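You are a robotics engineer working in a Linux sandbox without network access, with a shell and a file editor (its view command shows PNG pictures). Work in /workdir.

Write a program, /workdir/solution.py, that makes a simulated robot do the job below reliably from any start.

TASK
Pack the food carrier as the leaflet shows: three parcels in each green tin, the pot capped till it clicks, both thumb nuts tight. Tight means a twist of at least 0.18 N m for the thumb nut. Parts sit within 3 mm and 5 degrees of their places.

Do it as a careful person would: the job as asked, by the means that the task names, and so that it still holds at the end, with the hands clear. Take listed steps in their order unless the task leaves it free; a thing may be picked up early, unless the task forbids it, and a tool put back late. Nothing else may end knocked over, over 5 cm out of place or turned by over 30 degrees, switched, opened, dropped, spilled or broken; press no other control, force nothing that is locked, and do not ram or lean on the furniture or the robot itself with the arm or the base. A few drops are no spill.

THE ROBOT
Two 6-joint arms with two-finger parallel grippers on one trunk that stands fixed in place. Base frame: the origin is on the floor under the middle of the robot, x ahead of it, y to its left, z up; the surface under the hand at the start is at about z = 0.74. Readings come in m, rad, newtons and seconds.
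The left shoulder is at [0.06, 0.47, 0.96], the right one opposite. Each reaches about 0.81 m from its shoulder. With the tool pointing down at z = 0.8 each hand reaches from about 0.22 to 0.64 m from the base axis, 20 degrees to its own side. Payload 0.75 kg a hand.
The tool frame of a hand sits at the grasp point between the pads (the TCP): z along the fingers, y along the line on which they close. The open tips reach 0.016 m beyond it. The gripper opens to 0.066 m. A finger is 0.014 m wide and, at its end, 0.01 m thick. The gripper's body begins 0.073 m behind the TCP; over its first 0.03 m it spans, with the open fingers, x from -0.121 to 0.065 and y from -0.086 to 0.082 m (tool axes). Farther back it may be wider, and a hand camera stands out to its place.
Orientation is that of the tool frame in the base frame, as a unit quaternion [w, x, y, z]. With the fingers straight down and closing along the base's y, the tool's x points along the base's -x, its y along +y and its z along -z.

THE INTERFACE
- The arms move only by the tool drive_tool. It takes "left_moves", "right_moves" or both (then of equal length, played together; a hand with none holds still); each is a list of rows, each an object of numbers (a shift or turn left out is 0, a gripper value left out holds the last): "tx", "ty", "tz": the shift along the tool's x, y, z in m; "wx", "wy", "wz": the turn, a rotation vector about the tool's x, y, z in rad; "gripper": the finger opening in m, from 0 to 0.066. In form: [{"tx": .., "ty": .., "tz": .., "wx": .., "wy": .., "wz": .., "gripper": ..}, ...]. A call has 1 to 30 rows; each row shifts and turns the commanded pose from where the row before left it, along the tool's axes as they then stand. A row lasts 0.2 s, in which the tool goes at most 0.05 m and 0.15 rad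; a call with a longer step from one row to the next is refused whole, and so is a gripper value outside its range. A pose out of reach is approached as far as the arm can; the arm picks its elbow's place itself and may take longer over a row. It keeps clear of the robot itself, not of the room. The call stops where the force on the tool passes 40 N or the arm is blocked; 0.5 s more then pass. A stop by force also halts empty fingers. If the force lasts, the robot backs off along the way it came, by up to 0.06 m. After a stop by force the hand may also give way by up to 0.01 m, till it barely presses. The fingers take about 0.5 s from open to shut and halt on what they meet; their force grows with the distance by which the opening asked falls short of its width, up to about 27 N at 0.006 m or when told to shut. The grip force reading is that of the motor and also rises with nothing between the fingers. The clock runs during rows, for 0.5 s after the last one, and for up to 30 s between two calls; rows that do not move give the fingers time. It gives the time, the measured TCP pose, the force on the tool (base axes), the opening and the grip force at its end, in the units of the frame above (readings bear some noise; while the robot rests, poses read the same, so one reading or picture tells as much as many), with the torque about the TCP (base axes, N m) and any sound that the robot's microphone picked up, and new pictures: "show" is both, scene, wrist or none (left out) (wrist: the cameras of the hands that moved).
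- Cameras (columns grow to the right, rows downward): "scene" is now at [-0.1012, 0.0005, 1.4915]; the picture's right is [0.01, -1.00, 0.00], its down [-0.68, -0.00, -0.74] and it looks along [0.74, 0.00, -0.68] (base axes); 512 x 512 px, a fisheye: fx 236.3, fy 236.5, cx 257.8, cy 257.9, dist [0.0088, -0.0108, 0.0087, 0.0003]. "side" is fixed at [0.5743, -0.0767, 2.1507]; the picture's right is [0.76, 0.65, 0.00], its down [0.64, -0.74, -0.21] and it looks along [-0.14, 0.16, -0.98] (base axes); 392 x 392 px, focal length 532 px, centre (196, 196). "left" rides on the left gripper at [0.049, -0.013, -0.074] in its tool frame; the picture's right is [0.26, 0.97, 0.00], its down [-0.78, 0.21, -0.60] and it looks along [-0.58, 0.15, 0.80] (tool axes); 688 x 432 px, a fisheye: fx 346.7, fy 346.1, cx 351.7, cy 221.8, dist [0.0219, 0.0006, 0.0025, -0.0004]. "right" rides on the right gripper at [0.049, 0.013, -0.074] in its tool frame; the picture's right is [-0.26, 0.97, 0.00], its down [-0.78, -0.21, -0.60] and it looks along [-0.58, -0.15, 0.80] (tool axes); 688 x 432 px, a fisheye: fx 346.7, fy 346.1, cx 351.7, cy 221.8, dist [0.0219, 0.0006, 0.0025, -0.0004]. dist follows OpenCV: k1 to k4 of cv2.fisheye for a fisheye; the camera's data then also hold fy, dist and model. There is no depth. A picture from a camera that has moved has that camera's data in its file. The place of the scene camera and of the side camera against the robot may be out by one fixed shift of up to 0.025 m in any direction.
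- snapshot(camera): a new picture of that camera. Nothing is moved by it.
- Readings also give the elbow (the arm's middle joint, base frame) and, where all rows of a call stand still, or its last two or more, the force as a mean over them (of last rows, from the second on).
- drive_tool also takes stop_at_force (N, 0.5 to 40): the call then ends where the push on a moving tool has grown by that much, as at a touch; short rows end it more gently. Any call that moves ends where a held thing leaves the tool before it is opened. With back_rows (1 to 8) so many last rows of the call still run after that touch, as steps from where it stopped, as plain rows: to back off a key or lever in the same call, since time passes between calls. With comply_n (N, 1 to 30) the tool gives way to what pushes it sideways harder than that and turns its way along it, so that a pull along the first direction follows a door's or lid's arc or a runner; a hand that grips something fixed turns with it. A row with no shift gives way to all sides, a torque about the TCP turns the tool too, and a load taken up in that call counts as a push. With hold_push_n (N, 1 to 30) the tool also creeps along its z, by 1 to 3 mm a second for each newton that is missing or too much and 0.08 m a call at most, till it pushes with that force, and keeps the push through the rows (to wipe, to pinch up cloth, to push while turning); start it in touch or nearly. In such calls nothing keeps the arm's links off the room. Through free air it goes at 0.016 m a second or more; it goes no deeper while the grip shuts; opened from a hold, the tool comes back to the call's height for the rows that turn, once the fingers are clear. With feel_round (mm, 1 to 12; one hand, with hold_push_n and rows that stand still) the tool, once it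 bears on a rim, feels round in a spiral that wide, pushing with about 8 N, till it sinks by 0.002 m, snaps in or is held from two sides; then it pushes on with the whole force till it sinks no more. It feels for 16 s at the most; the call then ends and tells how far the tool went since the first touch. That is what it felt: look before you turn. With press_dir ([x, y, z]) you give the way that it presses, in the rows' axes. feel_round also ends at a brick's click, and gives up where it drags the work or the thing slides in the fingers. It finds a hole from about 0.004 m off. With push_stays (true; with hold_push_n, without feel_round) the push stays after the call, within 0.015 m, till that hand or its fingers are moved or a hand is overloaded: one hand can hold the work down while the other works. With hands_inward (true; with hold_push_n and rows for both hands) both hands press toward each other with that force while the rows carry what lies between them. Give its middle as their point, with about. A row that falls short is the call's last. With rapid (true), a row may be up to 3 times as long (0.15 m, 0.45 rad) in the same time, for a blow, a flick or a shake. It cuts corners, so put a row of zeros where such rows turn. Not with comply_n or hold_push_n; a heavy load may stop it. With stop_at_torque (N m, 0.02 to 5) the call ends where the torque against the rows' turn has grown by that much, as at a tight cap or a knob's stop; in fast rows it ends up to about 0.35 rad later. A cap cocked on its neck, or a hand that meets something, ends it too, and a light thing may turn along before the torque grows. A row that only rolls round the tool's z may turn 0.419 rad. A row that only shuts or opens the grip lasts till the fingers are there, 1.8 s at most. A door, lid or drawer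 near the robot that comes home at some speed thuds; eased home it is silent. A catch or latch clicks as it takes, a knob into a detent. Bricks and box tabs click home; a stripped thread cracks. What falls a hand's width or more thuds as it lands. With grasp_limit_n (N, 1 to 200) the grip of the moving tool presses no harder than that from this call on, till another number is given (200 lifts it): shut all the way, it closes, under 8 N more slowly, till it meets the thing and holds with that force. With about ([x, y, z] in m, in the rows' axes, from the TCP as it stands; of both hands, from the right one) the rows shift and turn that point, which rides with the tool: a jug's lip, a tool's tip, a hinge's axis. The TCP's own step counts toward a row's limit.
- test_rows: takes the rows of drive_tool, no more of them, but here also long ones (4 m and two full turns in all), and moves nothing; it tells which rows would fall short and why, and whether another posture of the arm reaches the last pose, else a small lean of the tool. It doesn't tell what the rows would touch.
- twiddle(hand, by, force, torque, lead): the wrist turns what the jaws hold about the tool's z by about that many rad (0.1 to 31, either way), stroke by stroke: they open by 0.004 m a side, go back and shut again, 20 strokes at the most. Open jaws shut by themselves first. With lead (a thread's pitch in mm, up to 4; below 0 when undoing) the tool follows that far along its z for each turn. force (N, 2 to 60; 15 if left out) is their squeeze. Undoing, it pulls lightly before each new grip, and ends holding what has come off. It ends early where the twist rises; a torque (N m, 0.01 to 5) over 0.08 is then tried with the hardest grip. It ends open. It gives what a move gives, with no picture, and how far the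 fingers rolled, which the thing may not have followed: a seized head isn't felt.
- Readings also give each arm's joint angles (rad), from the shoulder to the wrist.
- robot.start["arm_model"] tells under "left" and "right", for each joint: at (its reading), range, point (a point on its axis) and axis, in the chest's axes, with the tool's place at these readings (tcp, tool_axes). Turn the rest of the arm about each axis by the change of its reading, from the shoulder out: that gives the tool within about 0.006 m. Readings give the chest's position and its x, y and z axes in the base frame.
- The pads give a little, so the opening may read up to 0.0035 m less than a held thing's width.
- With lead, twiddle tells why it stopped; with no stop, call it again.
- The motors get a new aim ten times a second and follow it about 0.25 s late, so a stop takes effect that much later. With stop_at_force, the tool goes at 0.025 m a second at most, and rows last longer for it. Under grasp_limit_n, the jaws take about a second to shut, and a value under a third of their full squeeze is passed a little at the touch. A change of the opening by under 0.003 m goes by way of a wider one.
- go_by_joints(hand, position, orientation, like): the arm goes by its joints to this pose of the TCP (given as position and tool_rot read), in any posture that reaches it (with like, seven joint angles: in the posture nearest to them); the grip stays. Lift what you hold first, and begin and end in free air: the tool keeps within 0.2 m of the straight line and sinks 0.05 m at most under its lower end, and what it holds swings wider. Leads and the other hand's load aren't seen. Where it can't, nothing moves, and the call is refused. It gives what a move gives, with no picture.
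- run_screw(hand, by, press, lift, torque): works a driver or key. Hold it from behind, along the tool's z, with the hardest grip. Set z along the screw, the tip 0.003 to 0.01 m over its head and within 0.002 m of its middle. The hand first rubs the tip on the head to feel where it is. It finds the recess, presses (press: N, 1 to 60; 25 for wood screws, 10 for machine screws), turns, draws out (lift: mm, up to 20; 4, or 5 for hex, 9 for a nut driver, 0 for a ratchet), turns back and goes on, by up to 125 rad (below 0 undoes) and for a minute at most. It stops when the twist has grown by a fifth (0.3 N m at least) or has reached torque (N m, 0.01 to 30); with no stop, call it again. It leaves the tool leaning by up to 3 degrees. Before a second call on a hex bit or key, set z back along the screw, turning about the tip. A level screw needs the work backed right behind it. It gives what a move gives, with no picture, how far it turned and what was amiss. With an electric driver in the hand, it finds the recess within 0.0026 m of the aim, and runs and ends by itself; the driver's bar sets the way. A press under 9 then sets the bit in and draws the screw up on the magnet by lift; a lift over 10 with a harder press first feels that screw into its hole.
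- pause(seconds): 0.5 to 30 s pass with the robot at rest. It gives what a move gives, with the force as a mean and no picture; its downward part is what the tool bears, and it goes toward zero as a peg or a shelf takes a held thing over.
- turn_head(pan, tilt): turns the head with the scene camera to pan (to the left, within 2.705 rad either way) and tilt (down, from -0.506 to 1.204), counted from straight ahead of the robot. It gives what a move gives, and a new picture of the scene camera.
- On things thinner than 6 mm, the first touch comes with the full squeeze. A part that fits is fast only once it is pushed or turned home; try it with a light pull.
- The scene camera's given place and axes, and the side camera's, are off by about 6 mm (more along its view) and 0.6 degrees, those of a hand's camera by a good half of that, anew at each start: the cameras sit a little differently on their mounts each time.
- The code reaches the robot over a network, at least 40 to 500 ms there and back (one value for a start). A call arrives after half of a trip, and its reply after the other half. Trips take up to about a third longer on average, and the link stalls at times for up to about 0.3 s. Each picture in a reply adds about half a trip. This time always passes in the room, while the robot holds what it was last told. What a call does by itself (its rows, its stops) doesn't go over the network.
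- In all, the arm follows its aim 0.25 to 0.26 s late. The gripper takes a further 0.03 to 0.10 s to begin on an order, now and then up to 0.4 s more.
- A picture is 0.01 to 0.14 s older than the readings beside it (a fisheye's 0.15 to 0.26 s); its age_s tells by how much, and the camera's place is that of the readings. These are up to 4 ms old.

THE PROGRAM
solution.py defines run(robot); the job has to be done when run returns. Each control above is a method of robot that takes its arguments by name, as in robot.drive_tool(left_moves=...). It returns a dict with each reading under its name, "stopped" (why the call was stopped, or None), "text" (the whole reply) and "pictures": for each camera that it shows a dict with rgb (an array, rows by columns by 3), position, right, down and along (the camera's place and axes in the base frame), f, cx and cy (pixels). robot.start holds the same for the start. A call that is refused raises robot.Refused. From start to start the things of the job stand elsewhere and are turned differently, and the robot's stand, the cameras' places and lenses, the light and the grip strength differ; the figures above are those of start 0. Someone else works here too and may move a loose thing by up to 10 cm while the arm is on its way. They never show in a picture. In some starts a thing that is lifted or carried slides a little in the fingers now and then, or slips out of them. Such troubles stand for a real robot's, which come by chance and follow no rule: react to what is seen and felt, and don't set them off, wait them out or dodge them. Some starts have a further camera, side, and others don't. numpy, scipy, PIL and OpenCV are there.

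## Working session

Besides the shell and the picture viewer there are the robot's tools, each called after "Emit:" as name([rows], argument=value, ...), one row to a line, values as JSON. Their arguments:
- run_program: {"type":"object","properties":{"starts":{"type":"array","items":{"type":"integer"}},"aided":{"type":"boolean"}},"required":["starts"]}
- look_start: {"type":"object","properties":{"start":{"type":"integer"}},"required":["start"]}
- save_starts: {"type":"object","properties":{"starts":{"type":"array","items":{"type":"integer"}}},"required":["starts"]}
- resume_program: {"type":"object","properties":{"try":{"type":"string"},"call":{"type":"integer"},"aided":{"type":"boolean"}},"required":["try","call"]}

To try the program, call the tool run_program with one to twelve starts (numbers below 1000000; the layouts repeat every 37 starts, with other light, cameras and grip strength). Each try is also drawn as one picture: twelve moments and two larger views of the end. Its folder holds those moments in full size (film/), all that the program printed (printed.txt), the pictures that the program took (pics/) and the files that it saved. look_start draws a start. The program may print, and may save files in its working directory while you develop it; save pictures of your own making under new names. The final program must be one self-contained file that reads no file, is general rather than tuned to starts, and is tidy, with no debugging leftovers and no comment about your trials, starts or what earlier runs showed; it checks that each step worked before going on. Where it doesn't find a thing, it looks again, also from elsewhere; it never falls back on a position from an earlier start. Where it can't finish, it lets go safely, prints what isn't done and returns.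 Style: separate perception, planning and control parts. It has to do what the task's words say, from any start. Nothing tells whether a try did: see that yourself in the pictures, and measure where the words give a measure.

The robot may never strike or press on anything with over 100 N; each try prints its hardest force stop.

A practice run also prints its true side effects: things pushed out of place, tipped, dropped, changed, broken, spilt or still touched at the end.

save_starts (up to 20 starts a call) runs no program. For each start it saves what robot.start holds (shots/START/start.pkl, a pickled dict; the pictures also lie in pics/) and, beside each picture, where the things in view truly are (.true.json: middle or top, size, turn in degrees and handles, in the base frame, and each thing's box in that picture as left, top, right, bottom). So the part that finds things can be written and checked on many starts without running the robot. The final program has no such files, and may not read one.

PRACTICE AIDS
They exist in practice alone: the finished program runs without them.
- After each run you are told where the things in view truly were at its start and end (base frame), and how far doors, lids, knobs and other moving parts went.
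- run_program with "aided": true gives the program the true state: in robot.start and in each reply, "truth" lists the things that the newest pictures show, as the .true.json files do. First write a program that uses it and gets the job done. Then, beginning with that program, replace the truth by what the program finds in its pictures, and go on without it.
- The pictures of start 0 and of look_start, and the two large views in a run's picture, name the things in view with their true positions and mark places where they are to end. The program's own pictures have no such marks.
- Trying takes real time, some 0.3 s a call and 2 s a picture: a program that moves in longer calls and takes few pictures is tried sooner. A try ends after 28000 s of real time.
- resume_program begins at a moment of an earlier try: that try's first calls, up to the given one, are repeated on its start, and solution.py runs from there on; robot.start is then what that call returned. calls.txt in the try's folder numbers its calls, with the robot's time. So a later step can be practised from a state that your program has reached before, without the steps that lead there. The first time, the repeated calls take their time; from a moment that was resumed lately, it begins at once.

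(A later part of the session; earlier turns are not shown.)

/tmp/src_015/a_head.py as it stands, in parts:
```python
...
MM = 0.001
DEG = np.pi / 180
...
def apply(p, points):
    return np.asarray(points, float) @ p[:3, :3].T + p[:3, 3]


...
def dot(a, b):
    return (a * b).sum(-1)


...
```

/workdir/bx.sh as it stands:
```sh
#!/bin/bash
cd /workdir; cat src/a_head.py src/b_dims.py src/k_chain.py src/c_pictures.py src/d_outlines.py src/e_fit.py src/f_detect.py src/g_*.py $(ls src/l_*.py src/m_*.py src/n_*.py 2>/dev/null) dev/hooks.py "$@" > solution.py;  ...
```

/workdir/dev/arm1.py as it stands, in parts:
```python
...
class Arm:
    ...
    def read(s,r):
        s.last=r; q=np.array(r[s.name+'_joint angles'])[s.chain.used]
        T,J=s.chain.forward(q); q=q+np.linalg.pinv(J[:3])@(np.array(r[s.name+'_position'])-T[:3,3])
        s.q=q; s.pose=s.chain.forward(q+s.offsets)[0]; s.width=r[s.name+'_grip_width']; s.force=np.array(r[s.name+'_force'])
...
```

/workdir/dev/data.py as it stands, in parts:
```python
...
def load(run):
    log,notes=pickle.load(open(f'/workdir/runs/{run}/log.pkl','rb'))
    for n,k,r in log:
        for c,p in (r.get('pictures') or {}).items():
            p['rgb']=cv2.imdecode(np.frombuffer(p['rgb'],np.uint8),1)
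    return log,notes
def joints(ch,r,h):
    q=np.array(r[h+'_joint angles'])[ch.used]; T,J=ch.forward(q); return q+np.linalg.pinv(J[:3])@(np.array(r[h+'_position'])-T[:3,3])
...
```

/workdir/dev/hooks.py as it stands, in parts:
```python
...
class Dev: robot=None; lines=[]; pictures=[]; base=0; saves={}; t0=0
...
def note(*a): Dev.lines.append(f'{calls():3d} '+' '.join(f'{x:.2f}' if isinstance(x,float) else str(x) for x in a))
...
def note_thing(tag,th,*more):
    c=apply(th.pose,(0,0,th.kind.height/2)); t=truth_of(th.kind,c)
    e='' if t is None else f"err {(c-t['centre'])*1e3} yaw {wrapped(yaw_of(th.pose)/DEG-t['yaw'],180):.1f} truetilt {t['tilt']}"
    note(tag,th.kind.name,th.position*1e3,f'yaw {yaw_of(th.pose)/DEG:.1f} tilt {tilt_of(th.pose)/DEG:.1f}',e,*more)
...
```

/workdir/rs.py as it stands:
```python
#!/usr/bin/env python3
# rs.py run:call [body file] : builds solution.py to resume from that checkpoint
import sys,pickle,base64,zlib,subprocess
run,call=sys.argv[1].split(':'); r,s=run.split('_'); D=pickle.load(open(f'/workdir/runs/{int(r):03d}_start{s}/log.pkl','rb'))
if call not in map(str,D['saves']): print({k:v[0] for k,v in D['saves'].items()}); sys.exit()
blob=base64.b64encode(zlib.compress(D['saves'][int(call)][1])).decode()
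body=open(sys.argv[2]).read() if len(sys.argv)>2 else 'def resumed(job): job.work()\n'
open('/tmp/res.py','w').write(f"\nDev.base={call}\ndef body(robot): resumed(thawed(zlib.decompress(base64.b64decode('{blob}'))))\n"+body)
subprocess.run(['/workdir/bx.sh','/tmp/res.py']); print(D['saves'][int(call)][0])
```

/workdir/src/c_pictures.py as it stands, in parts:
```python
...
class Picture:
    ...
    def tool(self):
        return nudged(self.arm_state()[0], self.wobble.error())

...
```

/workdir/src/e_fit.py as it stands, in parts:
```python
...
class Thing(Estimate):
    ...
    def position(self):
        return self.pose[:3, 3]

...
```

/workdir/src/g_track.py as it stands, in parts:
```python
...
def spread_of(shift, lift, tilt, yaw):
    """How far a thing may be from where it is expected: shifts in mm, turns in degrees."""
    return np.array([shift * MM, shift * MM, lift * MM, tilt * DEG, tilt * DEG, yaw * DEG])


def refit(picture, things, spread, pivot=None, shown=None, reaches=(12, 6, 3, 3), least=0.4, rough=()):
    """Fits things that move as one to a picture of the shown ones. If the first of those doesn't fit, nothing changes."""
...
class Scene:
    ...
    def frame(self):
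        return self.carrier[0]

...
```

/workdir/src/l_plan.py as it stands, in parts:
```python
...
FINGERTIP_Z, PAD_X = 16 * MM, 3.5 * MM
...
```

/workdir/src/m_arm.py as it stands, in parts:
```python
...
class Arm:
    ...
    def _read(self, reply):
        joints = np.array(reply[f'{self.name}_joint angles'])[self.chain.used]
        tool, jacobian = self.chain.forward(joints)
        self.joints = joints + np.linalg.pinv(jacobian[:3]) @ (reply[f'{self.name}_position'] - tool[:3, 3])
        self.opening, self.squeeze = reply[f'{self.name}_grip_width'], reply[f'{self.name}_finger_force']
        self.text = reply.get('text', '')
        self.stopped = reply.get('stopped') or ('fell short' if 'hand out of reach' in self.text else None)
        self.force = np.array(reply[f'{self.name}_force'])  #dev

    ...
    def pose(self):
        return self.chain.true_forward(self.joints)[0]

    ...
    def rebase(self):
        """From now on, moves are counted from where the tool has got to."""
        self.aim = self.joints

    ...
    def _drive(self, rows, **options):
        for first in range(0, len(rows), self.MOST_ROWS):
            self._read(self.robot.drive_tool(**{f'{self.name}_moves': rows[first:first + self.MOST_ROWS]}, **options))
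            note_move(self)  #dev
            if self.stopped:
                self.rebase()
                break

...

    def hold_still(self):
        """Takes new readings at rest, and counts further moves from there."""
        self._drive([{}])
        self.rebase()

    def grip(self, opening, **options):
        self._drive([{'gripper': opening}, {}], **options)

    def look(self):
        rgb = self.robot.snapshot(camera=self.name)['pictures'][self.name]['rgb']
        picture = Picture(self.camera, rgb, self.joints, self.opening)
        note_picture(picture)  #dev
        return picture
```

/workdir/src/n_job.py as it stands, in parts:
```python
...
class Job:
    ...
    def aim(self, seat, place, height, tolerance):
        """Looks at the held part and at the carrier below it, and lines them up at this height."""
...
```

```bash
cd /workdir; cut -c1-250 runs/019_start0/notes.txt
```

```text
321   l p [301.  205.9 891.5] e [  0.   -0.1   1.4  -0.3  -0.2 -96. ] F [-4.   2.8  5.9] w 25.30 
321    j6 -2.59 to -2.60 tq [ 50. -80.  20.] sq 16.20
322 [('frame', [0.297, 0.281, 0.809], -85.0, 0), ('b nut', [0.303, 0.202, 0.88], 36.0, 0)]
323   l p [300.6 206.2 889.2] e [ -0.3   0.2  -0.9  -0.4   0.2 -96.4] F [-1.4  1.6  2.3] w 31.90 
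324   l p [300.1 206.3 887.6] e [  -0.9    0.3   -2.5   -0.9    0.4 -158.7] F [0.1 0.5 1.1] w 31.90 
324    j6 2.59 to 2.60 tq [-110.  -70.   30.] sq 0.10
325   l p [300.5 206.6 887.5] e [  -0.5    0.6   -2.6   -0.9    0.5 -158.5] F [-2.4  1.9  0.6] w 24.70 
326   l p [299.5 205.5 886.8] e [ -1.5  -0.5  -3.3  -0.5   0.5 -95.8] F [-2.3  0.7  0.4] w 24.30 
326    j6 -2.59 to -2.60 tq [-130. -320.  100.] sq 14.90
327 [('frame', [0.296, 0.281, 0.809], -86.0, 0), ('b nut', [0.302, 0.202, 0.879], 93.0, 0)]
328   l p [300.4 206.7 886.7] e [ -0.6   0.7  -3.4  -0.5   0.5 -95.7] F [ 0.6  0.  -0.4] w 32.50 
329   l p [300.4 206.8 886.7] e [ -0.6   0.8  -3.4  -0.5   0.5 -95.7] F [ 0.7 -1.3  0.8] w 32.50 
330   l p [299.9 207.3 885.4] e [  -1.     1.3   -4.7   -0.9    0.6 -158.9] F [-0.7  1.   1. ] w 32.50 
330    j6 2.59 to 2.60 tq [ 40.  80. -10.] sq 0.10
331   l p [299.4 206.9 885.3] e [  -1.5    0.9   -4.8   -1.     0.6 -159. ] F [-1.8  1.4  0.3] w 24.90 
332   l p [298.2 205.5 884.9] e [ -2.8  -0.5  -5.2  -0.5   0.6 -96.4] F [-3.1  1.  -0.1] w 24.20 
332    j6 -2.59 to -2.60 tq [-140. -310.   40.] sq 14.30
333 [('frame', [0.296, 0.28, 0.809], -86.0, 0), ('b nut', [0.301, 0.202, 0.878], 163.0, 0)]
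334   l p [299.6 207.1 885.1] e [ -1.4   1.1  -5.   -0.5   0.7 -96.4] F [-1.7  0.8 -0.2] w 32.40 
335   l p [299.6 207.2 885. ] e [ -1.4   1.2  -5.1  -0.5   0.7 -96.4] F [-1.3  1.6  2.5] w 32.40 
336   l p [299.5 206.5 884.7] e [  -1.4    0.5   -5.4   -1.1    0.4 -158.3] F [0.3 0.1 1.9] w 32.40 
336    j6 2.60 to 2.60 tq [ 90.  40. -30.] sq 0.00
337   l p [299.  206.1 884.7] e [  -1.9    0.1   -5.4   -1.1    0.4 -158.3] F [ 0.7 -1.6  2. ] w 24.80 
338   l p [297.  205.4 883.9] e [ -4.   -0.6  -6.2  -0.6   0.7 -96.3] F [ 0.  -3.   3.2] w 24.30 
338    j6 -2.59 to -2.60 tq [180.  60.  20.] sq 14.70
339 [('frame', [0.296, 0.28, 0.809], -86.0, 0), ('b nut', [0.301, 0.201, 0.877], -125.0, 0)]
340   l p [299.1 207.2 884. ] e [ -1.9   1.2  -6.1  -0.3   0.7 -96.2] F [ 0.9 -0.1  0.7] w 32.20 
341   l p [299.7 207.6 884.1] e [  -1.2    1.6   -6.    -1.2    0.7 -159.1] F [-2.   0.6  1.3] w 32.20 
341    j6 2.59 to 2.60 tq [110. 130.  10.] sq 0.00
342   l p [298.9 206.8 884. ] e [  -2.     0.8   -6.1   -1.3    0.6 -158.9] F [-4.   4.2  1. ] w 25.00 
343   l p [296.9 204.2 883.4] e [ -4.   -1.8  -6.7  -0.5   0.5 -96.5] F [-4.9  0.7  0.3] w 24.20 
343    j6 -2.59 to -2.60 tq [-260. -370.   30.] sq 13.90
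344 [('frame', [0.296, 0.278, 0.809], -86.0, 0), ('b nut', [0.302, 0.2, 0.876], -53.0, 0)]
345   l p [299.5 206.8 883.5] e [ -1.4   0.8  -6.6  -0.5   0.6 -96. ] F [-1.9 -0.1 -0.4] w 32.00 
346   l p [299.7 207.  883.5] e [  -1.2    1.    -6.6   -1.1    0.6 -158.9] F [ 0.3 -0.2  0. ] w 32.10 
346    j6 2.59 to 2.60 tq [-120.  -30.   20.] sq 0.10
347   l p [299.7 207.  883.5] e [  -1.2    1.    -6.6   -1.1    0.6 -158.8] F [-2.4  1.9  0.6] w 25.20 
348   l p [296.9 203.4 883.5] e [ -4.   -2.6  -6.7  -0.7   0.5 -96.4] F [ 2.  -6.4  0.6] w 25.20 
348    j6 -2.59 to -2.60 tq [330. 170. -90.] sq 16.50
349 [('frame', [0.296, 0.277, 0.809], -86.0, 0), ('b nut', [0.302, 0.199, 0.876], 35.0, 0)]
350   l p [299.2 205.4 883.8] e [ -1.8  -0.6  -6.4  -0.7   0.4 -96. ] F [ 1.1 -1.7 -0.2] w 32.20 
351   l p [300.  207.  883.8] e [  -0.9    1.    -6.3   -1.1    0.6 -158.6] F [ 1.3 -1.5  1.4] w 32.10 
351    j6 2.59 to 2.60 tq [ 80.  40. -50.] sq 0.10
352   l p [299.2 206.8 883.8] e [  -1.7    0.8   -6.3   -1.2    0.7 -158.7] F [-4.1  3.2  0.2] w 24.80 
353   l p [296.1 202.  884. ] e [ -4.9  -4.   -6.1  -0.8   0.4 -96.5] F [-4.7  0.7  0.1] w 24.20 
353    j6 -2.59 to -2.60 tq [-340. -230.   80.] sq 16.90
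354 [('frame', [0.297, 0.275, 0.81], -85.0, 0), ('b nut', [0.303, 0.197, 0.876], -162.0, 0)]
355   l p [297.8 204.4 884.2] e [ -3.1  -1.7  -5.9  -0.6   0.6 -96.4] F [-3.5  0.6  0.2] w 32.60 
356   l p [300.1 206.7 884. ] e [  -0.8    0.7   -6.1   -1.1    0.6 -158.9] F [ 0.8 -0.9 -1.2] w 31.90 
356    j6 2.59 to 2.60 tq [-240. -220.   30.] sq 0.10
357   l p [299.5 206.4 884. ] e [  -1.4    0.4   -6.2   -1.2    0.6 -158.6] F [-1.6  1.7 -0.8] w 24.20 
358   l p [294.4 200.7 884. ] e [ -6.5  -5.3  -6.1  -0.8   0.4 -96.8] F [-1.5 -2.7 -1.2] w 24.20 
358    j6 -2.59 to -2.60 tq [ -80. -100.   60.] sq 15.80
359 [('frame', [0.297, 0.273, 0.81], -85.0, 1), ('b nut', [0.303, 0.195, 0.876], 20.0, 1)]
360   l p [296.3 202.7 884.5] e [ -4.6  -3.3  -5.6  -0.7   0.5 -96.8] F [-2.8 -2.   0. ] w 32.50 
361   l p [300.6 205.4 884.8] e [  -0.4   -0.6   -5.3   -0.9    0.1 -158.9] F [ 2.1 -2.5  0.1] w 32.20 
361    j6 2.59 to 2.60 tq [-170. -300.  -80.] sq 0.00
362   l p [299.2 204.7 885. ] e [  -1.7   -1.3   -5.1   -0.9    0.4 -158.5] F [-0.6 -1.4  1.2] w 24.00 
363   l p [294.4 199.2 884.9] e [ -6.6  -6.8  -5.2  -1.    0.  -97.4] F [-1.9 -3.6  0.8] w 24.00 
363    j6 -2.60 to -2.60 tq [ -40. -150.  -30.] sq 18.00
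364 [('frame', [0.297, 0.271, 0.81], -85.0, 1), ('b nut', [0.304, 0.193, 0.876], -49.0, 1)]
365   l p [296.7 201.3 884.5] e [ -4.2  -4.7  -5.6  -0.8   0.  -97.2] F [ 0.4 -4.9  1.4] w 32.80 
366   l p [295.4 201.6 884.1] e [  -5.5   -4.4   -6.    -1.1    0.2 -159.5] F [-2.9 -0.5  0.2] w 31.50 
366    j6 2.59 to 2.60 tq [-290. -160.   10.] sq 0.00
367   l p [299.8 206.7 884.4] e [  -1.1    0.7   -5.7   -0.9    0.6 -158.3] F [-2.5  2.   0.8] w 0.00 
368   l p [299.4 207.2 883.5] e [ -1.5   1.2  -6.6  -0.5   0.6 -96.2] F [ 1.  -1.3  0.5] w 0.00 
368    j6 -2.60 to -2.60 tq [50. 90. 60.] sq 18.80
369 [('frame', [0.309, 0.281, 0.809], -70.0, 0), ('b nut', [0.335, 0.206, 0.874], 143.0, 0)]
370   l p [299.3 207.3 883.5] e [ -1.6   1.3  -6.6  -0.5   0.7 -96.2] F [-2.5  1.7 -0.5] w 32.00 
371   l p [295.8 203.1 883.9] e [  -5.1   -2.9   -6.3   -1.2    0.5 -159.4] F [-3.7  1.8 -1. ] w 31.60 
371    j6 2.59 to 2.60 tq [-230. -290.  -70.] sq 0.10
372   l p [299.4 206.8 884.1] e [  -1.6    0.8   -6.    -0.9    0.8 -158.5] F [ 3.1 -1.4  0.7] w 0.40 
373   l p [299.4 206.9 883.9] e [ -1.5   0.9  -6.2  -0.5   0.6 -96.4] F [ 0.1 -1.   0.5] w 0.40 
373    j6 -2.60 to -2.60 tq [-20.  70. 100.] sq 18.90
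374 [('frame', [0.309, 0.28, 0.809], -70.0, 0), ('b nut', [0.336, 0.206, 0.874], 109.0, 0)]
375   l p [299.4 207.  883.8] e [ -1.5   1.   -6.3  -0.5   0.6 -96.3] F [-1.8  2.  -0.2] w 32.00 
376   l p [296.4 203.8 883.6] e [  -4.5   -2.2   -6.6   -1.2    0.5 -159.9] F [-4.2 -0.4 -0.7] w 31.60 
376    j6 2.58 to 2.60 tq [-200. -300.  -70.] sq 0.10
377   l p [300.1 207.3 883.7] e [  -0.8    1.3   -6.4   -1.2    0.6 -158.7] F [-1.5  1.8 -0.6] w 0.10 
378   l p [299.4 207.7 883.6] e [ -1.5   1.7  -6.5  -0.6   0.8 -95.7] F [-5.4  4.3 -1.1] w 0.10 
378    j6 -2.59 to -2.60 tq [-260. -210.   60.] sq 15.20
379 [('frame', [0.309, 0.28, 0.809], -70.0, 0), ('b nut', [0.336, 0.206, 0.874], 94.0, 0)]
380   l p [300.3 207.2 883.5] e [ -0.6   1.1  -6.6  -0.4   0.5 -99.3] F [-2.1  2.9 -0.9] w 0.10 
380    j6 -151.89 tq [-270. -230.   30.]
381 [('frame', [0.309, 0.28, 0.809], -70.0, 0), ('b nut', [0.336, 0.206, 0.874], 94.0, 0)]
382   l p [299.9 207.6 883.6] e [  -1.     1.6   -6.5   -0.4    0.7 -102.5] F [-1.4  2.  -0.3] w 0.10 
382    j6 -155.10 tq [-250. -210.   50.]
383 [('frame', [0.309, 0.28, 0.809], -70.0, 0), ('b nut', [0.336, 0.206, 0.874], 94.0, 0)]
384   l p [300.1 207.8 883.6] e [  -0.9    1.8   -6.5   -0.4    0.8 -105.9] F [1.3 0.  1.4] w 0.10 
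384    j6 -158.42 tq [ 10. 150.  70.]
385 [('frame', [0.309, 0.28, 0.809], -70.0, 0), ('b nut', [0.336, 0.206, 0.874], 94.0, 0)]
386   l p [300.  207.8 883.5] e [  -1.     1.8   -6.6   -0.4    0.8 -109.8] F [ 2.3 -2.1  0.6] w 0.10 
386    j6 -162.38 tq [ 50. 190.  50.]
387 [('frame', [0.309, 0.28, 0.809], -70.0, 0), ('b nut', [0.336, 0.206, 0.874], 94.0, 0)]
388   l p [299.3 207.3 883.3] e [  -1.6    1.3   -6.8   -0.7    0.8 -113.2] F [1.6 0.  1. ] w 0.10 
388    j6 -165.93 tq [ 50. -10. -20.]
389 [('frame', [0.309, 0.28, 0.809], -70.0, 0), ('b nut', [0.336, 0.206, 0.874], 94.0, 0)]
390   l p [299.5 207.5 883.3] e [  -1.4    1.5   -6.8   -0.7    0.8 -116.5] F [-0.5  1.2  1. ] w 0.10 
390    j6 -169.19 tq [  20. -110.  -40.]
391 [('frame', [0.309, 0.28, 0.809], -70.0, 0), ('b nut', [0.336, 0.206, 0.874], 94.0, 0)]
392   l p [300.1 207.2 883.4] e [  -0.8    1.2   -6.7   -0.7    0.6 -120.3] F [-0.5 -0.7 -0.3] w 0.10 
392    j6 -173.09 tq [-290. -150.   60.]
393 [('frame', [0.309, 0.28, 0.809], -70.0, 0), ('b nut', [0.336, 0.206, 0.874], 94.0, 0)]
394   l p [299.7 206.8 883.2] e [  -1.2    0.8   -7.    -0.4    0.7 -122.9] F [1.  0.3 0.5] w 0.10 
394    j6 -175.21 tq [ 20. 160.  40.]
395 [('frame', [0.309, 0.28, 0.809], -70.0, 0), ('b nut', [0.336, 0.206, 0.874], 94.0, 0)]
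396   l p [299.7 206.8 883.2] e [  -1.3    0.8   -6.9   -0.3    0.7 -123.1] F [-0.1  0.2 -1.8] w 34.60 
397   l p [299.8 208.9 915.5] e [  -1.1    2.9   25.4   -0.6    2.3 -123. ] F [ 0.9 -0.4 -6.7] w 34.60 
398 [('frame', [0.309, 0.28, 0.809], -70.0, 0), ('b nut', [0.336, 0.206, 0.874], 94.0, 0)]
```

```bash
cd /workdir; python3 - <<'E'
import re
p='src/m_arm.py'; s=open(p).read()
s=s.replace('''    def hold_still(self):''','''    def trim(self, shift):
        """Shifts the pose that is asked for, with no regard to friction."""
        self._drive([dict(zip(self.ROW_KEYS, map(float, shift @ self.pose[:3, :3])))])

    def roll_to(self, angle, step=0.4, **options):
        """Turns the last joint alone."""
        count = int(np.ceil(abs(self.aim[5] - angle) / step))
        rows = [{'wz': float(self.aim[5] - angle) / count} for _ in range(count)]
        self.aim = np.r_[self.aim[:5], angle]
        self._drive(rows + [{}], **options)

    def hold_still(self):''')
s=s.replace('''        self.force = np.array(reply[f'{self.name}_force'])  #dev''','''        self.twist = -dot(np.array(reply[f'{self.name}_wrist_torque']), tool[:3, 2])
        self.force = np.array(reply[f'{self.name}_force'])  #dev''')
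open(p,'w').write(s)
E
cat > dev/x6.py <<'E'
def truths(*names):
    T=[r['truth'] for n,k,r in Dev.robot.log if r.get('truth')][-1]
    return [(t['name'][-5:],t['centre'],t['yaw'],t['tilt']) for t in T if t['name'] in names and t['centre'][2]>0.8]
def resumed(job):
    hands=job.hands; arm=hands.arms['left']; nut=hands.held; hands.held=None; frame=job.scene.frame
    def roll(to,step,**o):
        arm.roll_to(to,step,**o)
        note('   j6',float(arm.joints[5]/DEG),'lag',float((arm.joints[5]-to)/DEG),'tq',float(arm.twist*1e3),'sq',arm.squeeze)
    def centre():
        tip=apply(arm.pose,(0,0,FINGERTIP_Z)); goal=np.r_[nut.position[:2],max(nut.position[2]+5*MM,frame.position[2]+133.5*MM)]
        note('   off',(goal-tip)*1e3)
        if np.linalg.norm(goal-tip)>0.7*MM: arm.trim((goal-tip)*0.8)
    arm.rebase()
    roll(-2.6,0.3,stop_at_torque=0.15)
    for k in range(12):
        arm.grip(0.032); centre()
        roll(2.6,0.4)
        refit(arm.look(),[nut],spread_of(2,1.5,0.2,1)); note_thing('nut',nut); note(truths('thumb nut','carrier frame'))
        centre()
        arm.grip(0.0,grasp_limit_n=20)
        roll(-2.6,0.2,stop_at_torque=0.15)
        stopped=arm.stopped
        arm.look(); note(truths('thumb nut','carrier frame'))
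        if stopped or arm.opening<0.02: break
    for k in range(8):
        if arm.aim[5]<-2.9: break
        roll(arm.aim[5]-0.04,0.02)
        arm.look(); note(truths('thumb nut','carrier frame'))
    arm.grip(0.035); note(arm.joints[5]/DEG)
    arm._drive([{'tz':-0.02},{'tz':-0.02},{}]); arm.look(); note(truths('thumb nut','carrier frame'))
E
./rs.py 18_0:320 dev/x6.py
```

```text
nut on
```

Emit:
resume_program(try="018_start0", call=320, aided=true)

```text
start 0: the program ran to its end; ended at 738 s after 87 calls; force stops 0; side effects: none; picture: runs/020_start0/film.png
truly, at the start (base frame, m): carrier frame middle [0.296, 0.281, 0.809], turned -85.0 degrees; ribbed tin middle [0.272, 0.543, 0.759], turned -92.0 degrees; steamed leaf parcel middle [0.254, 0.042, 0.753], turned -117.0 degrees; steamed leaf parcel middle [0.344, 0.043, 0.753], turned 21.0 degrees; steamed leaf parcel middle [0.514, -0.208, 0.749], turned 55.0 degrees; ribbed tin middle [0.51, 0.54, 0.759], turned -168.0 degrees; steamed leaf parcel middle [0.433, -0.254, 0.749], turned -77.0 degrees; steamed leaf parcel middle [0.262, -0.232, 0.749], turned -134.0 degrees; steamed leaf parcel middle [0.523, -0.105, 0.749], turned 131.0 degrees; sauce tin middle [0.464, 0.313, 0.759], turned -90.0 degrees; chilli paste pot middle [0.617, -0.115, 0.753], turned -65.0 degrees; carrier lid middle [0.486, 0.075, 0.762], turned -90.0 degrees; pot cap middle [0.315, -0.14, 0.745], turned -17.0 degrees; thumb nut middle [0.412, -0.138, 0.748], turned 94.0 degrees; thumb nut middle [0.442, -0.092, 0.748], turned -108.0 degrees; parcel tray middle [0.293, 0.043, 0.745], turned -95.0 degrees
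truly, at the end (base frame, m): carrier frame middle [0.295, 0.279, 0.809], turned -85.0 degrees; ribbed tin middle [0.295, 0.279, 0.766], turned -85.0 degrees; steamed leaf parcel middle [0.255, 0.042, 0.753], turned -117.0 degrees; steamed leaf parcel middle [0.344, 0.043, 0.753], turned 21.0 degrees; steamed leaf parcel middle [0.514, -0.208, 0.749], turned 55.0 degrees; ribbed tin middle [0.296, 0.278, 0.804], turned 95.0 degrees; steamed leaf parcel middle [0.433, -0.254, 0.749], turned -77.0 degrees; steamed leaf parcel middle [0.262, -0.232, 0.749], turned -134.0 degrees; steamed leaf parcel middle [0.523, -0.105, 0.749], turned 131.0 degrees; sauce tin middle [0.296, 0.279, 0.842], turned 95.0 degrees; carrier lid middle [0.296, 0.272, 0.897], turned 95.0 degrees; thumb nut middle [0.302, 0.2, 0.873], turned 85.0 degrees; thumb nut middle [0.442, -0.092, 0.748], turned -108.0 degrees; parcel tray middle [0.293, 0.043, 0.745], turned -95.0 degrees; press cradle middle [0.3, -0.39, 0.748], turned -90.0 degrees; press leg middle [0.454, -0.375, 0.79], turned -90.0 degrees
```

```bash
cd /workdir; grep -v "fit thumb" runs/020_start0/notes.txt | cut -c1-200
```

```text
321   l p [301.  205.8 891.4] e [ 0.2 -0.1  0.1 -0.2 -0.2  0.5] F [-2.8  3.   6.6] w 25.20 
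321    j6 -148.51 lag 0.46 tq -11.20 sq 15.90
322   l p [300.6 206.3 889.2] e [-0.2  0.4 -2.1  0.1  0.1  0.1] F [-1.6  1.4  2.2] w 31.90 
322    off [ 0.5 -0.4  4.3]
323   l p [299.7 207.2 889.1] e [-1.   1.3 -2.2  0.4  0.3  0.1] F [-4.8  3.4 -1.4] w 31.90 
324   l p [299.8 208.  889.4] e [-1.   2.1 -1.9  0.5  0.5  0. ] F [-1.6  1.5  1.4] w 31.90 
324    j6 148.80 lag -0.17 tq -37.10 sq 0.10
325 nut thumb nut [300.7 205.9 872.2] yaw 49.6 tilt 0.6 err [-2.4  3.9  0.2] yaw 13.6 truetilt 0
325 [('frame', [0.297, 0.281, 0.809], -85.0, 0), ('b nut', [0.303, 0.202, 0.88], 36.0, 0)]
325    off [ 1.2 -2.3  3.8]
326   l p [300.2 207.3 890.7] e [-0.6  1.4 -0.6  0.4  0.5 -0. ] F [-4.7  5.8 -2.1] w 31.90 
327   l p [300.3 207.3 890.8] e [-0.5  1.4 -0.5  0.5  0.5  0.4] F [-5.1  5.  -0.7] w 24.70 
328   l p [299.5 206.1 891.4] e [-1.2  0.3  0.1  0.7  0.6  0.5] F [-0.3 -1.1 -0.4] w 24.10 
328    j6 -148.40 lag 0.57 tq 110.19 sq 14.80
329 [('frame', [0.297, 0.281, 0.809], -85.0, 0), ('b nut', [0.303, 0.202, 0.88], 93.0, 0)]
330   l p [299.8 206.4 891.5] e [-0.9  0.6  0.2  0.7  0.6  0.4] F [ 0.6 -1.9 -0.7] w 32.40 
330    off [ 1.1 -0.7  1.7]
331   l p [300.3 206.9 891.5] e [-0.4  1.1  0.2  0.7  0.6  0.5] F [-4.2  3.8 -3. ] w 32.40 
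332   l p [301.7 206.2 893.1] e [1.  0.3 1.8 0.6 0.5 0.1] F [ 0.3 -0.9 -0.7] w 32.40 
332    j6 148.91 lag -0.06 tq -15.34 sq 0.10
333 nut thumb nut [300.9 205.2 871.4] yaw 49.6 tilt 0.6 err [-2.1  4.2  0.4] yaw -43.4 truetilt 0
333 [('frame', [0.297, 0.28, 0.809], -85.0, 0), ('b nut', [0.303, 0.201, 0.879], 93.0, 0)]
333    off [-0.6 -1.3 -0.7]
334   l p [301.9 206.  893.2] e [1.1 0.1 1.9 0.5 0.5 0.2] F [-1.2  1.2  0.7] w 32.40 
335   l p [301.2 205.1 893.2] e [ 0.4 -0.8  1.9  0.5  0.5  0.1] F [-0.6  0.1  0.7] w 24.70 
336   l p [301.  204.9 892.8] e [ 0.3 -0.9  1.5  0.6  0.5  1. ] F [-1.2  1.2 -0.1] w 24.30 
336    j6 -147.88 lag 1.09 tq 68.28 sq 14.80
337 [('frame', [0.297, 0.28, 0.809], -85.0, 0), ('b nut', [0.303, 0.201, 0.878], 164.0, 0)]
338   l p [301.3 204.6 892.8] e [ 0.6 -1.3  1.5  0.5  0.4  0.6] F [ 1.3 -0.4  1.1] w 32.40 
338    off [-0.2  0.4 -0.4]
339   l p [301.6 204.8 893.1] e [ 0.8 -1.1  1.7  0.4  0.6 -0.3] F [-0.4  0.4  0.8] w 32.40 
339    j6 148.51 lag -0.46 tq -60.25 sq 0.00
340 nut thumb nut [301.1 205.  870.7] yaw 49.6 tilt 0.6 err [-2.   4.   0.7] yaw 65.6 truetilt 0
340 [('frame', [0.297, 0.28, 0.809], -85.0, 0), ('b nut', [0.303, 0.201, 0.878], 164.0, 0)]
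340    off [-0.3 -0.  -1.4]
341   l p [302.3 205.5 892.8] e [ 1.5 -0.4  1.5  0.6  0.4  0.4] F [-1.1  2.5  1.5] w 32.40 
342   l p [301.6 204.7 892.8] e [ 0.8 -1.2  1.5  0.4  0.5  0.2] F [0.2 0.7 1.8] w 25.10 
343   l p [302.  204.8 892.2] e [ 1.2 -1.1  0.9  0.4  0.4  0.8] F [ 4.  -4.3  3.1] w 24.20 
343    j6 -148.22 lag 0.74 tq 69.57 sq 14.50
344 [('frame', [0.297, 0.28, 0.809], -85.0, 0), ('b nut', [0.303, 0.201, 0.877], -124.0, 0)]
345   l p [301.9 204.9 892.2] e [ 1.1 -1.   0.9  0.5  0.4  0.4] F [-2.8  3.4  0.2] w 32.20 
345    off [-0.6 -0.1 -0.5]
346   l p [301.9 204.9 892.3] e [ 1.1 -1.   1.   0.5  0.4  0.4] F [-4.1  4.7 -0.7] w 32.20 
347   l p [302.2 204.5 892.1] e [ 1.4 -1.4  0.8  0.4  0.3  0.3] F [ 4.2 -2.9  1.9] w 32.20 
347    j6 149.31 lag 0.34 tq -20.66 sq 0.10
348 nut thumb nut [301.2 205.  869.8] yaw 49.6 tilt 0.6 err [-1.9  4.   0.8] yaw -6.4 truetilt 0
348 [('frame', [0.297, 0.28, 0.809], -85.0, 0), ('b nut', [0.303, 0.201, 0.877], -124.0, 0)]
348    off [-0.8  0.4 -1.4]
349   l p [302.3 204.2 891.8] e [ 1.6 -1.7  0.5  0.2  0.2  0.3] F [ 3.6 -4.3  2.6] w 32.20 
350   l p [301.5 203.7 891.8] e [ 0.7 -2.2  0.5  0.3  0.2  0.3] F [-0.2 -0.4  0.4] w 25.00 
351   l p [301.7 203.7 891.1] e [ 1.  -2.2 -0.2  0.1  0.1  0.9] F [ 0.4  0.3 -0.3] w 24.10 
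351    j6 -147.88 lag 1.09 tq 60.32 sq 14.30
352 [('frame', [0.296, 0.279, 0.809], -85.0, 0), ('b nut', [0.302, 0.2, 0.877], -52.0, 0)]
353   l p [301.7 203.7 891.1] e [ 1.  -2.2 -0.2  0.2  0.1  0.7] F [-0.5  1.5 -1.3] w 32.10 
353    off [-0.4  1.2 -0.4]
354   l p [301.6 203.8 891.1] e [ 0.9 -2.1 -0.2  0.2  0.1  0.5] F [ 1.8 -2.2 -0.4] w 32.10 
355   l p [300.7 204.6 890.8] e [-0.1 -1.3 -0.5  0.4  0.3  0.2] F [ 0.4 -1.1 -1.8] w 32.10 
355    j6 149.31 lag 0.34 tq -13.17 sq 0.20
356 nut thumb nut [299.9 203.7 869. ] yaw 49.7 tilt 0.6 err [-2.2  3.7  1. ] yaw -78.3 truetilt 0
356 [('frame', [0.296, 0.279, 0.809], -85.0, 0), ('b nut', [0.302, 0.2, 0.876], -52.0, 0)]
356    off [-0.7 -1.1 -0.8]
357   l p [300.6 204.7 890.8] e [-0.2 -1.2 -0.5  0.4  0.4  0.3] F [ 1.9 -1.5  0.6] w 32.10 
358   l p [299.9 204.4 890.7] e [-0.9 -1.5 -0.7  0.3  0.6  0. ] F [ 2.3 -2.3  2.1] w 24.80 
359   l p [299.9 203.6 889.9] e [-0.8 -2.3 -1.4  0.3  0.2  0.7] F [-3.3  1.9 -1. ] w 24.00 
359    j6 -147.88 lag 1.09 tq 128.47 sq 14.40
360 [('frame', [0.296, 0.279, 0.809], -85.0, 0), ('b nut', [0.302, 0.2, 0.876], 19.0, 0)]
361   l p [299.6 204.  890. ] e [-1.2 -1.8 -1.3  0.4  0.4  0.4] F [-2.9  2.7 -0.9] w 32.30 
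361    off [ 0.5 -0.4 -0. ]
362   l p [299.7 204.  890. ] e [-1.1 -1.9 -1.3  0.3  0.4  0.1] F [ 2.4 -1.4  1.8] w 32.30 
362    j6 149.31 lag 0.34 tq -39.32 sq 0.00
363 nut thumb nut [299.9 203.5 868.2] yaw 49.6 tilt 0.6 err [-2.2  3.5  0.2] yaw 30.6 truetilt 0
363 [('frame', [0.296, 0.279, 0.809], -85.0, 0), ('b nut', [0.302, 0.2, 0.876], 19.0, 0)]
363    off [ 0.4 -0.7 -0.8]
364   l p [299.7 204.  890. ] e [-1.1 -1.9 -1.3  0.3  0.4  0.1] F [-3.9  2.9  1.5] w 32.30 
365   l p [299.9 204.1 890. ] e [-0.9 -1.8 -1.3  0.3  0.4  0.1] F [-3.7  5.6 -0.7] w 24.90 
366   l p [299.2 203.8 889.4] e [-1.6 -2.  -1.9  0.5  0.4  0.9] F [-1.1  1.   1.1] w 24.20 
366    j6 -147.71 lag 1.26 tq 31.48 sq 16.00
367 [('frame', [0.295, 0.279, 0.809], -85.0, 0), ('b nut', [0.302, 0.2, 0.875], 92.0, 0)]
368   l p [299.8 202.7 889.5] e [-0.9 -3.2 -1.8  0.2  0.2  0.3] F [-1.6  1.2 -0.2] w 32.40 
368    off [ 0.2  0.7 -0.3]
369   l p [299.8 202.7 889.5] e [-0.9 -3.2 -1.8  0.2  0.2  0.3] F [-1.5  1.6 -0.3] w 32.40 
370   l p [300.4 204.2 889.7] e [-0.4 -1.7 -1.6  0.3  0.3 -0. ] F [ 2.3 -1.5  2. ] w 32.40 
370    j6 149.20 lag 0.23 tq 6.53 sq 0.20
371 nut thumb nut [300.  203.6 867.6] yaw 49.6 tilt 0.6 err [-2.1  3.6  0.6] yaw -41.4 truetilt 0
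371 [('frame', [0.295, 0.279, 0.809], -85.0, 0), ('b nut', [0.302, 0.2, 0.875], 91.0, 0)]
371    off [-0.3 -0.7 -0.6]
372   l p [300.4 204.2 889.6] e [-0.4 -1.7 -1.7  0.3  0.3  0.1] F [ 3.3 -3.4  2.1] w 32.40 
373   l p [300.  204.  889.6] e [-0.8 -1.9 -1.7  0.3  0.3  0.2] F [-3.2  1.2 -0.3] w 25.00 
374   l p [299.6 203.8 889.1] e [-1.1 -2.1 -2.2  0.3  0.3  0.8] F [-0.4 -0.7  0.3] w 24.40 
374    j6 -147.82 lag 1.15 tq 14.70 sq 14.50
375 [('frame', [0.295, 0.279, 0.809], -85.0, 0), ('b nut', [0.302, 0.2, 0.874], 164.0, 0)]
376   l p [299.6 203.8 889.1] e [-1.1 -2.1 -2.2  0.3  0.3  0.5] F [-1.8  2.7 -1. ] w 32.20 
376    off [ 0.5 -0.3 -0. ]
377   l p [299.8 204.  889.2] e [-1.  -1.9 -2.1  0.3  0.3 -0.3] F [-1.3  1.2  0.6] w 32.20 
377    j6 149.03 lag 0.06 tq 4.93 sq 0.00
378 nut thumb nut [300.  203.6 866.9] yaw 49.5 tilt 0.6 err [-2.1  3.6  0.9] yaw 65.5 truetilt 0
378 [('frame', [0.295, 0.279, 0.809], -85.0, 0), ('b nut', [0.302, 0.2, 0.874], 164.0, 0)]
378    off [ 0.4 -0.5 -0.1]
379   l p [300.  204.1 889.2] e [-0.8 -1.8 -2.1  0.4  0.3 -0.1] F [-4.4  4.9  0.4] w 24.80 
380   l p [300.  203.7 889. ] e [-0.7 -2.2 -2.3  0.4  0.3  0.9] F [-3.3  1.3 -0.3] w 24.70 
380    j6 -147.71 lag 1.26 tq 59.09 sq 15.80
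381 [('frame', [0.295, 0.279, 0.809], -85.0, 0), ('b nut', [0.302, 0.2, 0.873], -116.0, 0)]
382   l p [299.7 204.1 889. ] e [-1.1 -1.7 -2.3  0.5  0.4  0.5] F [-3.5  2.  -1.2] w 31.60 
382    off [ 0.5 -0.7  0.1]
383   l p [299.6 204.1 889.1] e [-1.2 -1.7 -2.2  0.5  0.4  0.5] F [-5.   4.6 -2. ] w 31.60 
384   l p [300.2 203.4 889.1] e [-0.6 -2.5 -2.3  0.2  0.5 -0.2] F [-1.8  1.8  1.8] w 31.60 
384    j6 148.91 lag -0.06 tq -52.47 sq 0.10
385 nut thumb nut [299.6 203.4 865.8] yaw 49.5 tilt 0.6 err [-2.4  3.4  0.8] yaw -13.5 truetilt 0
385 [('frame', [0.295, 0.279, 0.809], -85.0, 0), ('b nut', [0.302, 0.2, 0.873], -117.0, 0)]
385    off [-0.4 -0.1  0. ]
386   l p [299.8 203.2 889.1] e [-1.  -2.7 -2.2  0.3  0.4  0.1] F [-3.5  3.1 -0.2] w 24.40 
387   l p [300.6 203.8 888.8] e [-0.1 -2.  -2.5  0.8  0.1 59.8] F [0.3 0.1 2. ] w 25.50 stopped in row 23 (left hand): the torque grew by the amount asked; the commanded pose is now the measured one
387    j6 -88.98 lag 59.99 tq -5.17 sq 15.90
388 [('frame', [0.295, 0.278, 0.809], -85.0, 0), ('b nut', [0.302, 0.2, 0.873], 95.0, 0)]
389   l p [300.6 203.9 888.8] e [-0.1  0.1  0.   0.1 -0.1  1. ] F [ 0.5 -1.7  1.4] w 25.50 
389    j6 -90.18 lag 1.09 tq 159.06 sq 16.60
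390 [('frame', [0.295, 0.279, 0.809], -85.0, 0), ('b nut', [0.302, 0.2, 0.873], 94.0, 0)]
391   l p [300.5 203.9 888.8] e [-0.1  0.1 -0.  -0.   0.1  0.8] F [ 2.2 -1.2 -0.7] w 25.50 
391    j6 -92.88 lag 0.69 tq 41.95 sq 16.20
392 [('frame', [0.295, 0.279, 0.809], -85.0, 0), ('b nut', [0.302, 0.2, 0.873], 91.0, 0)]
393   l p [300.5 203.8 888.8] e [-0.1 -0.   0.   0.1 -0.1  1. ] F [ 0.5 -1.1  1.2] w 25.50 
393    j6 -94.71 lag 1.15 tq 129.96 sq 16.10
394 [('frame', [0.295, 0.279, 0.809], -85.0, 0), ('b nut', [0.302, 0.2, 0.873], 90.0, 0)]
395   l p [300.6 203.9 888.8] e [-0.   0.  -0.  -0.1  0.1  0.9] F [-4.4  3.1 -0.3] w 25.50 
395    j6 -97.52 lag 0.63 tq 100.70 sq 16.30
396 [('frame', [0.295, 0.279, 0.809], -85.0, 0), ('b nut', [0.302, 0.2, 0.873], 87.0, 0)]
397   l p [300.7 203.9 888.7] e [ 0.1  0.1 -0.1 -0.2  0.2  1.1] F [ 0.7 -2.   1.2] w 25.50 
397    j6 -99.69 lag 0.74 tq 86.65 sq 15.90
398 [('frame', [0.295, 0.279, 0.809], -85.0, 0), ('b nut', [0.302, 0.2, 0.873], 85.0, 0)]
399   l p [300.8 203.8 888.8] e [ 0.2  0.  -0.  -0.1  0.1  1.4] F [ 0.2 -0.9 -0.1] w 25.50 
399    j6 -101.59 lag 1.15 tq 47.06 sq 16.40
400 [('frame', [0.295, 0.279, 0.809], -85.0, 0), ('b nut', [0.302, 0.2, 0.873], 85.0, 0)]
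401   l p [301.  203.8 888.8] e [ 0.4  0.  -0.  -0.2  0.1  0.8] F [ 0.4 -0.2  1.5] w 25.50 
401    j6 -104.51 lag 0.52 tq 31.01 sq 16.30
402 [('frame', [0.295, 0.279, 0.809], -85.0, 0), ('b nut', [0.302, 0.2, 0.873], 85.0, 0)]
403   l p [300.9 203.8 888.8] e [ 0.3  0.  -0.  -0.1  0.   0.7] F [-1.5  1.8  0.2] w 25.40 
403    j6 -106.80 lag 0.52 tq 39.69 sq 16.20
404 [('frame', [0.295, 0.279, 0.809], -85.0, 0), ('b nut', [0.302, 0.2, 0.873], 85.0, 0)]
405   l p [300.6 204.2 888.9] e [0.  0.3 0.1 0.  0.2 0.7] F [-3.3  3.  -1.2] w 35.10 
405 -106.80
406   l p [300.8 206.4 921.8] e [ 0.2  2.6 32.9  0.9  0.7  0.9] F [ 0.5 -1.2 -7.1] w 35.10 
407 [('frame', [0.295, 0.279, 0.809], -85.0, 0), ('b nut', [0.302, 0.2, 0.873], 85.0, 0)]
```

```bash
cd /workdir; python3 - <<'E'
import pickle
D=pickle.load(open('/workdir/runs/020_start0/log.pkl','rb'))
last=None
for i,e in enumerate(D['log']):
    for t in e[2].get('truth',[]):
        if 'lid' in t['name'] and str(t)!=last: print(i+320,t); last=str(t)
E
./pv.py 2 1 raw 20_0:385,388,404,407
```

```text
320 {'name': 'carrier lid', 'centre': [0.296, 0.281, 0.883], 'size': [0.177, 0.132, 0.044], 'yaw': 95.0, 'tilt': 0, 'foot_top_z': [0.861, 0.905]}
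328 {'name': 'carrier lid', 'centre': [0.296, 0.281, 0.883], 'size': [0.177, 0.132, 0.044], 'yaw': 95.0, 'tilt': 0, 'foot_top_z': [0.861, 0.906]}
330 {'name': 'carrier lid', 'centre': [0.296, 0.28, 0.883], 'size': [0.177, 0.132, 0.044], 'yaw': 95.0, 'tilt': 0, 'foot_top_z': [0.861, 0.905]}
351 {'name': 'carrier lid', 'centre': [0.295, 0.279, 0.883], 'size': [0.177, 0.132, 0.044], 'yaw': 95.0, 'tilt': 0, 'foot_top_z': [0.861, 0.905]}
380 {'name': 'carrier lid', 'centre': [0.295, 0.276, 0.891], 'size': [0.177, 0.132, 0.044], 'yaw': 95.0, 'tilt': 7, 'foot_top_z': [0.857, 0.924]}
382 {'name': 'carrier lid', 'centre': [0.295, 0.275, 0.891], 'size': [0.177, 0.132, 0.044], 'yaw': 95.0, 'tilt': 7, 'foot_top_z': [0.857, 0.924]}
387 {'name': 'carrier lid', 'centre': [0.295, 0.272, 0.897], 'size': [0.177, 0.132, 0.044], 'yaw': 95.0, 'tilt': 12, 'foot_top_z': [0.854, 0.939]}
389 {'name': 'carrier lid', 'centre': [0.295, 0.272, 0.897], 'size': [0.177, 0.132, 0.044], 'yaw': 95.0, 'tilt': 12, 'foot_top_z': [0.855, 0.938]}
391 {'name': 'carrier lid', 'centre': [0.296, 0.272, 0.897], 'size': [0.177, 0.132, 0.044], 'yaw': 95.0, 'tilt': 13, 'foot_top_z': [0.854, 0.94]}
397 {'name': 'carrier lid', 'centre': [0.296, 0.272, 0.897], 'size': [0.177, 0.132, 0.044], 'yaw': 95.0, 'tilt': 13, 'foot_top_z': [0.854, 0.939]}
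401 {'name': 'carrier lid', 'centre': [0.296, 0.272, 0.897], 'size': [0.177, 0.132, 0.044], 'yaw': 95.0, 'tilt': 13, 'foot_top_z': [0.855, 0.939]}
```

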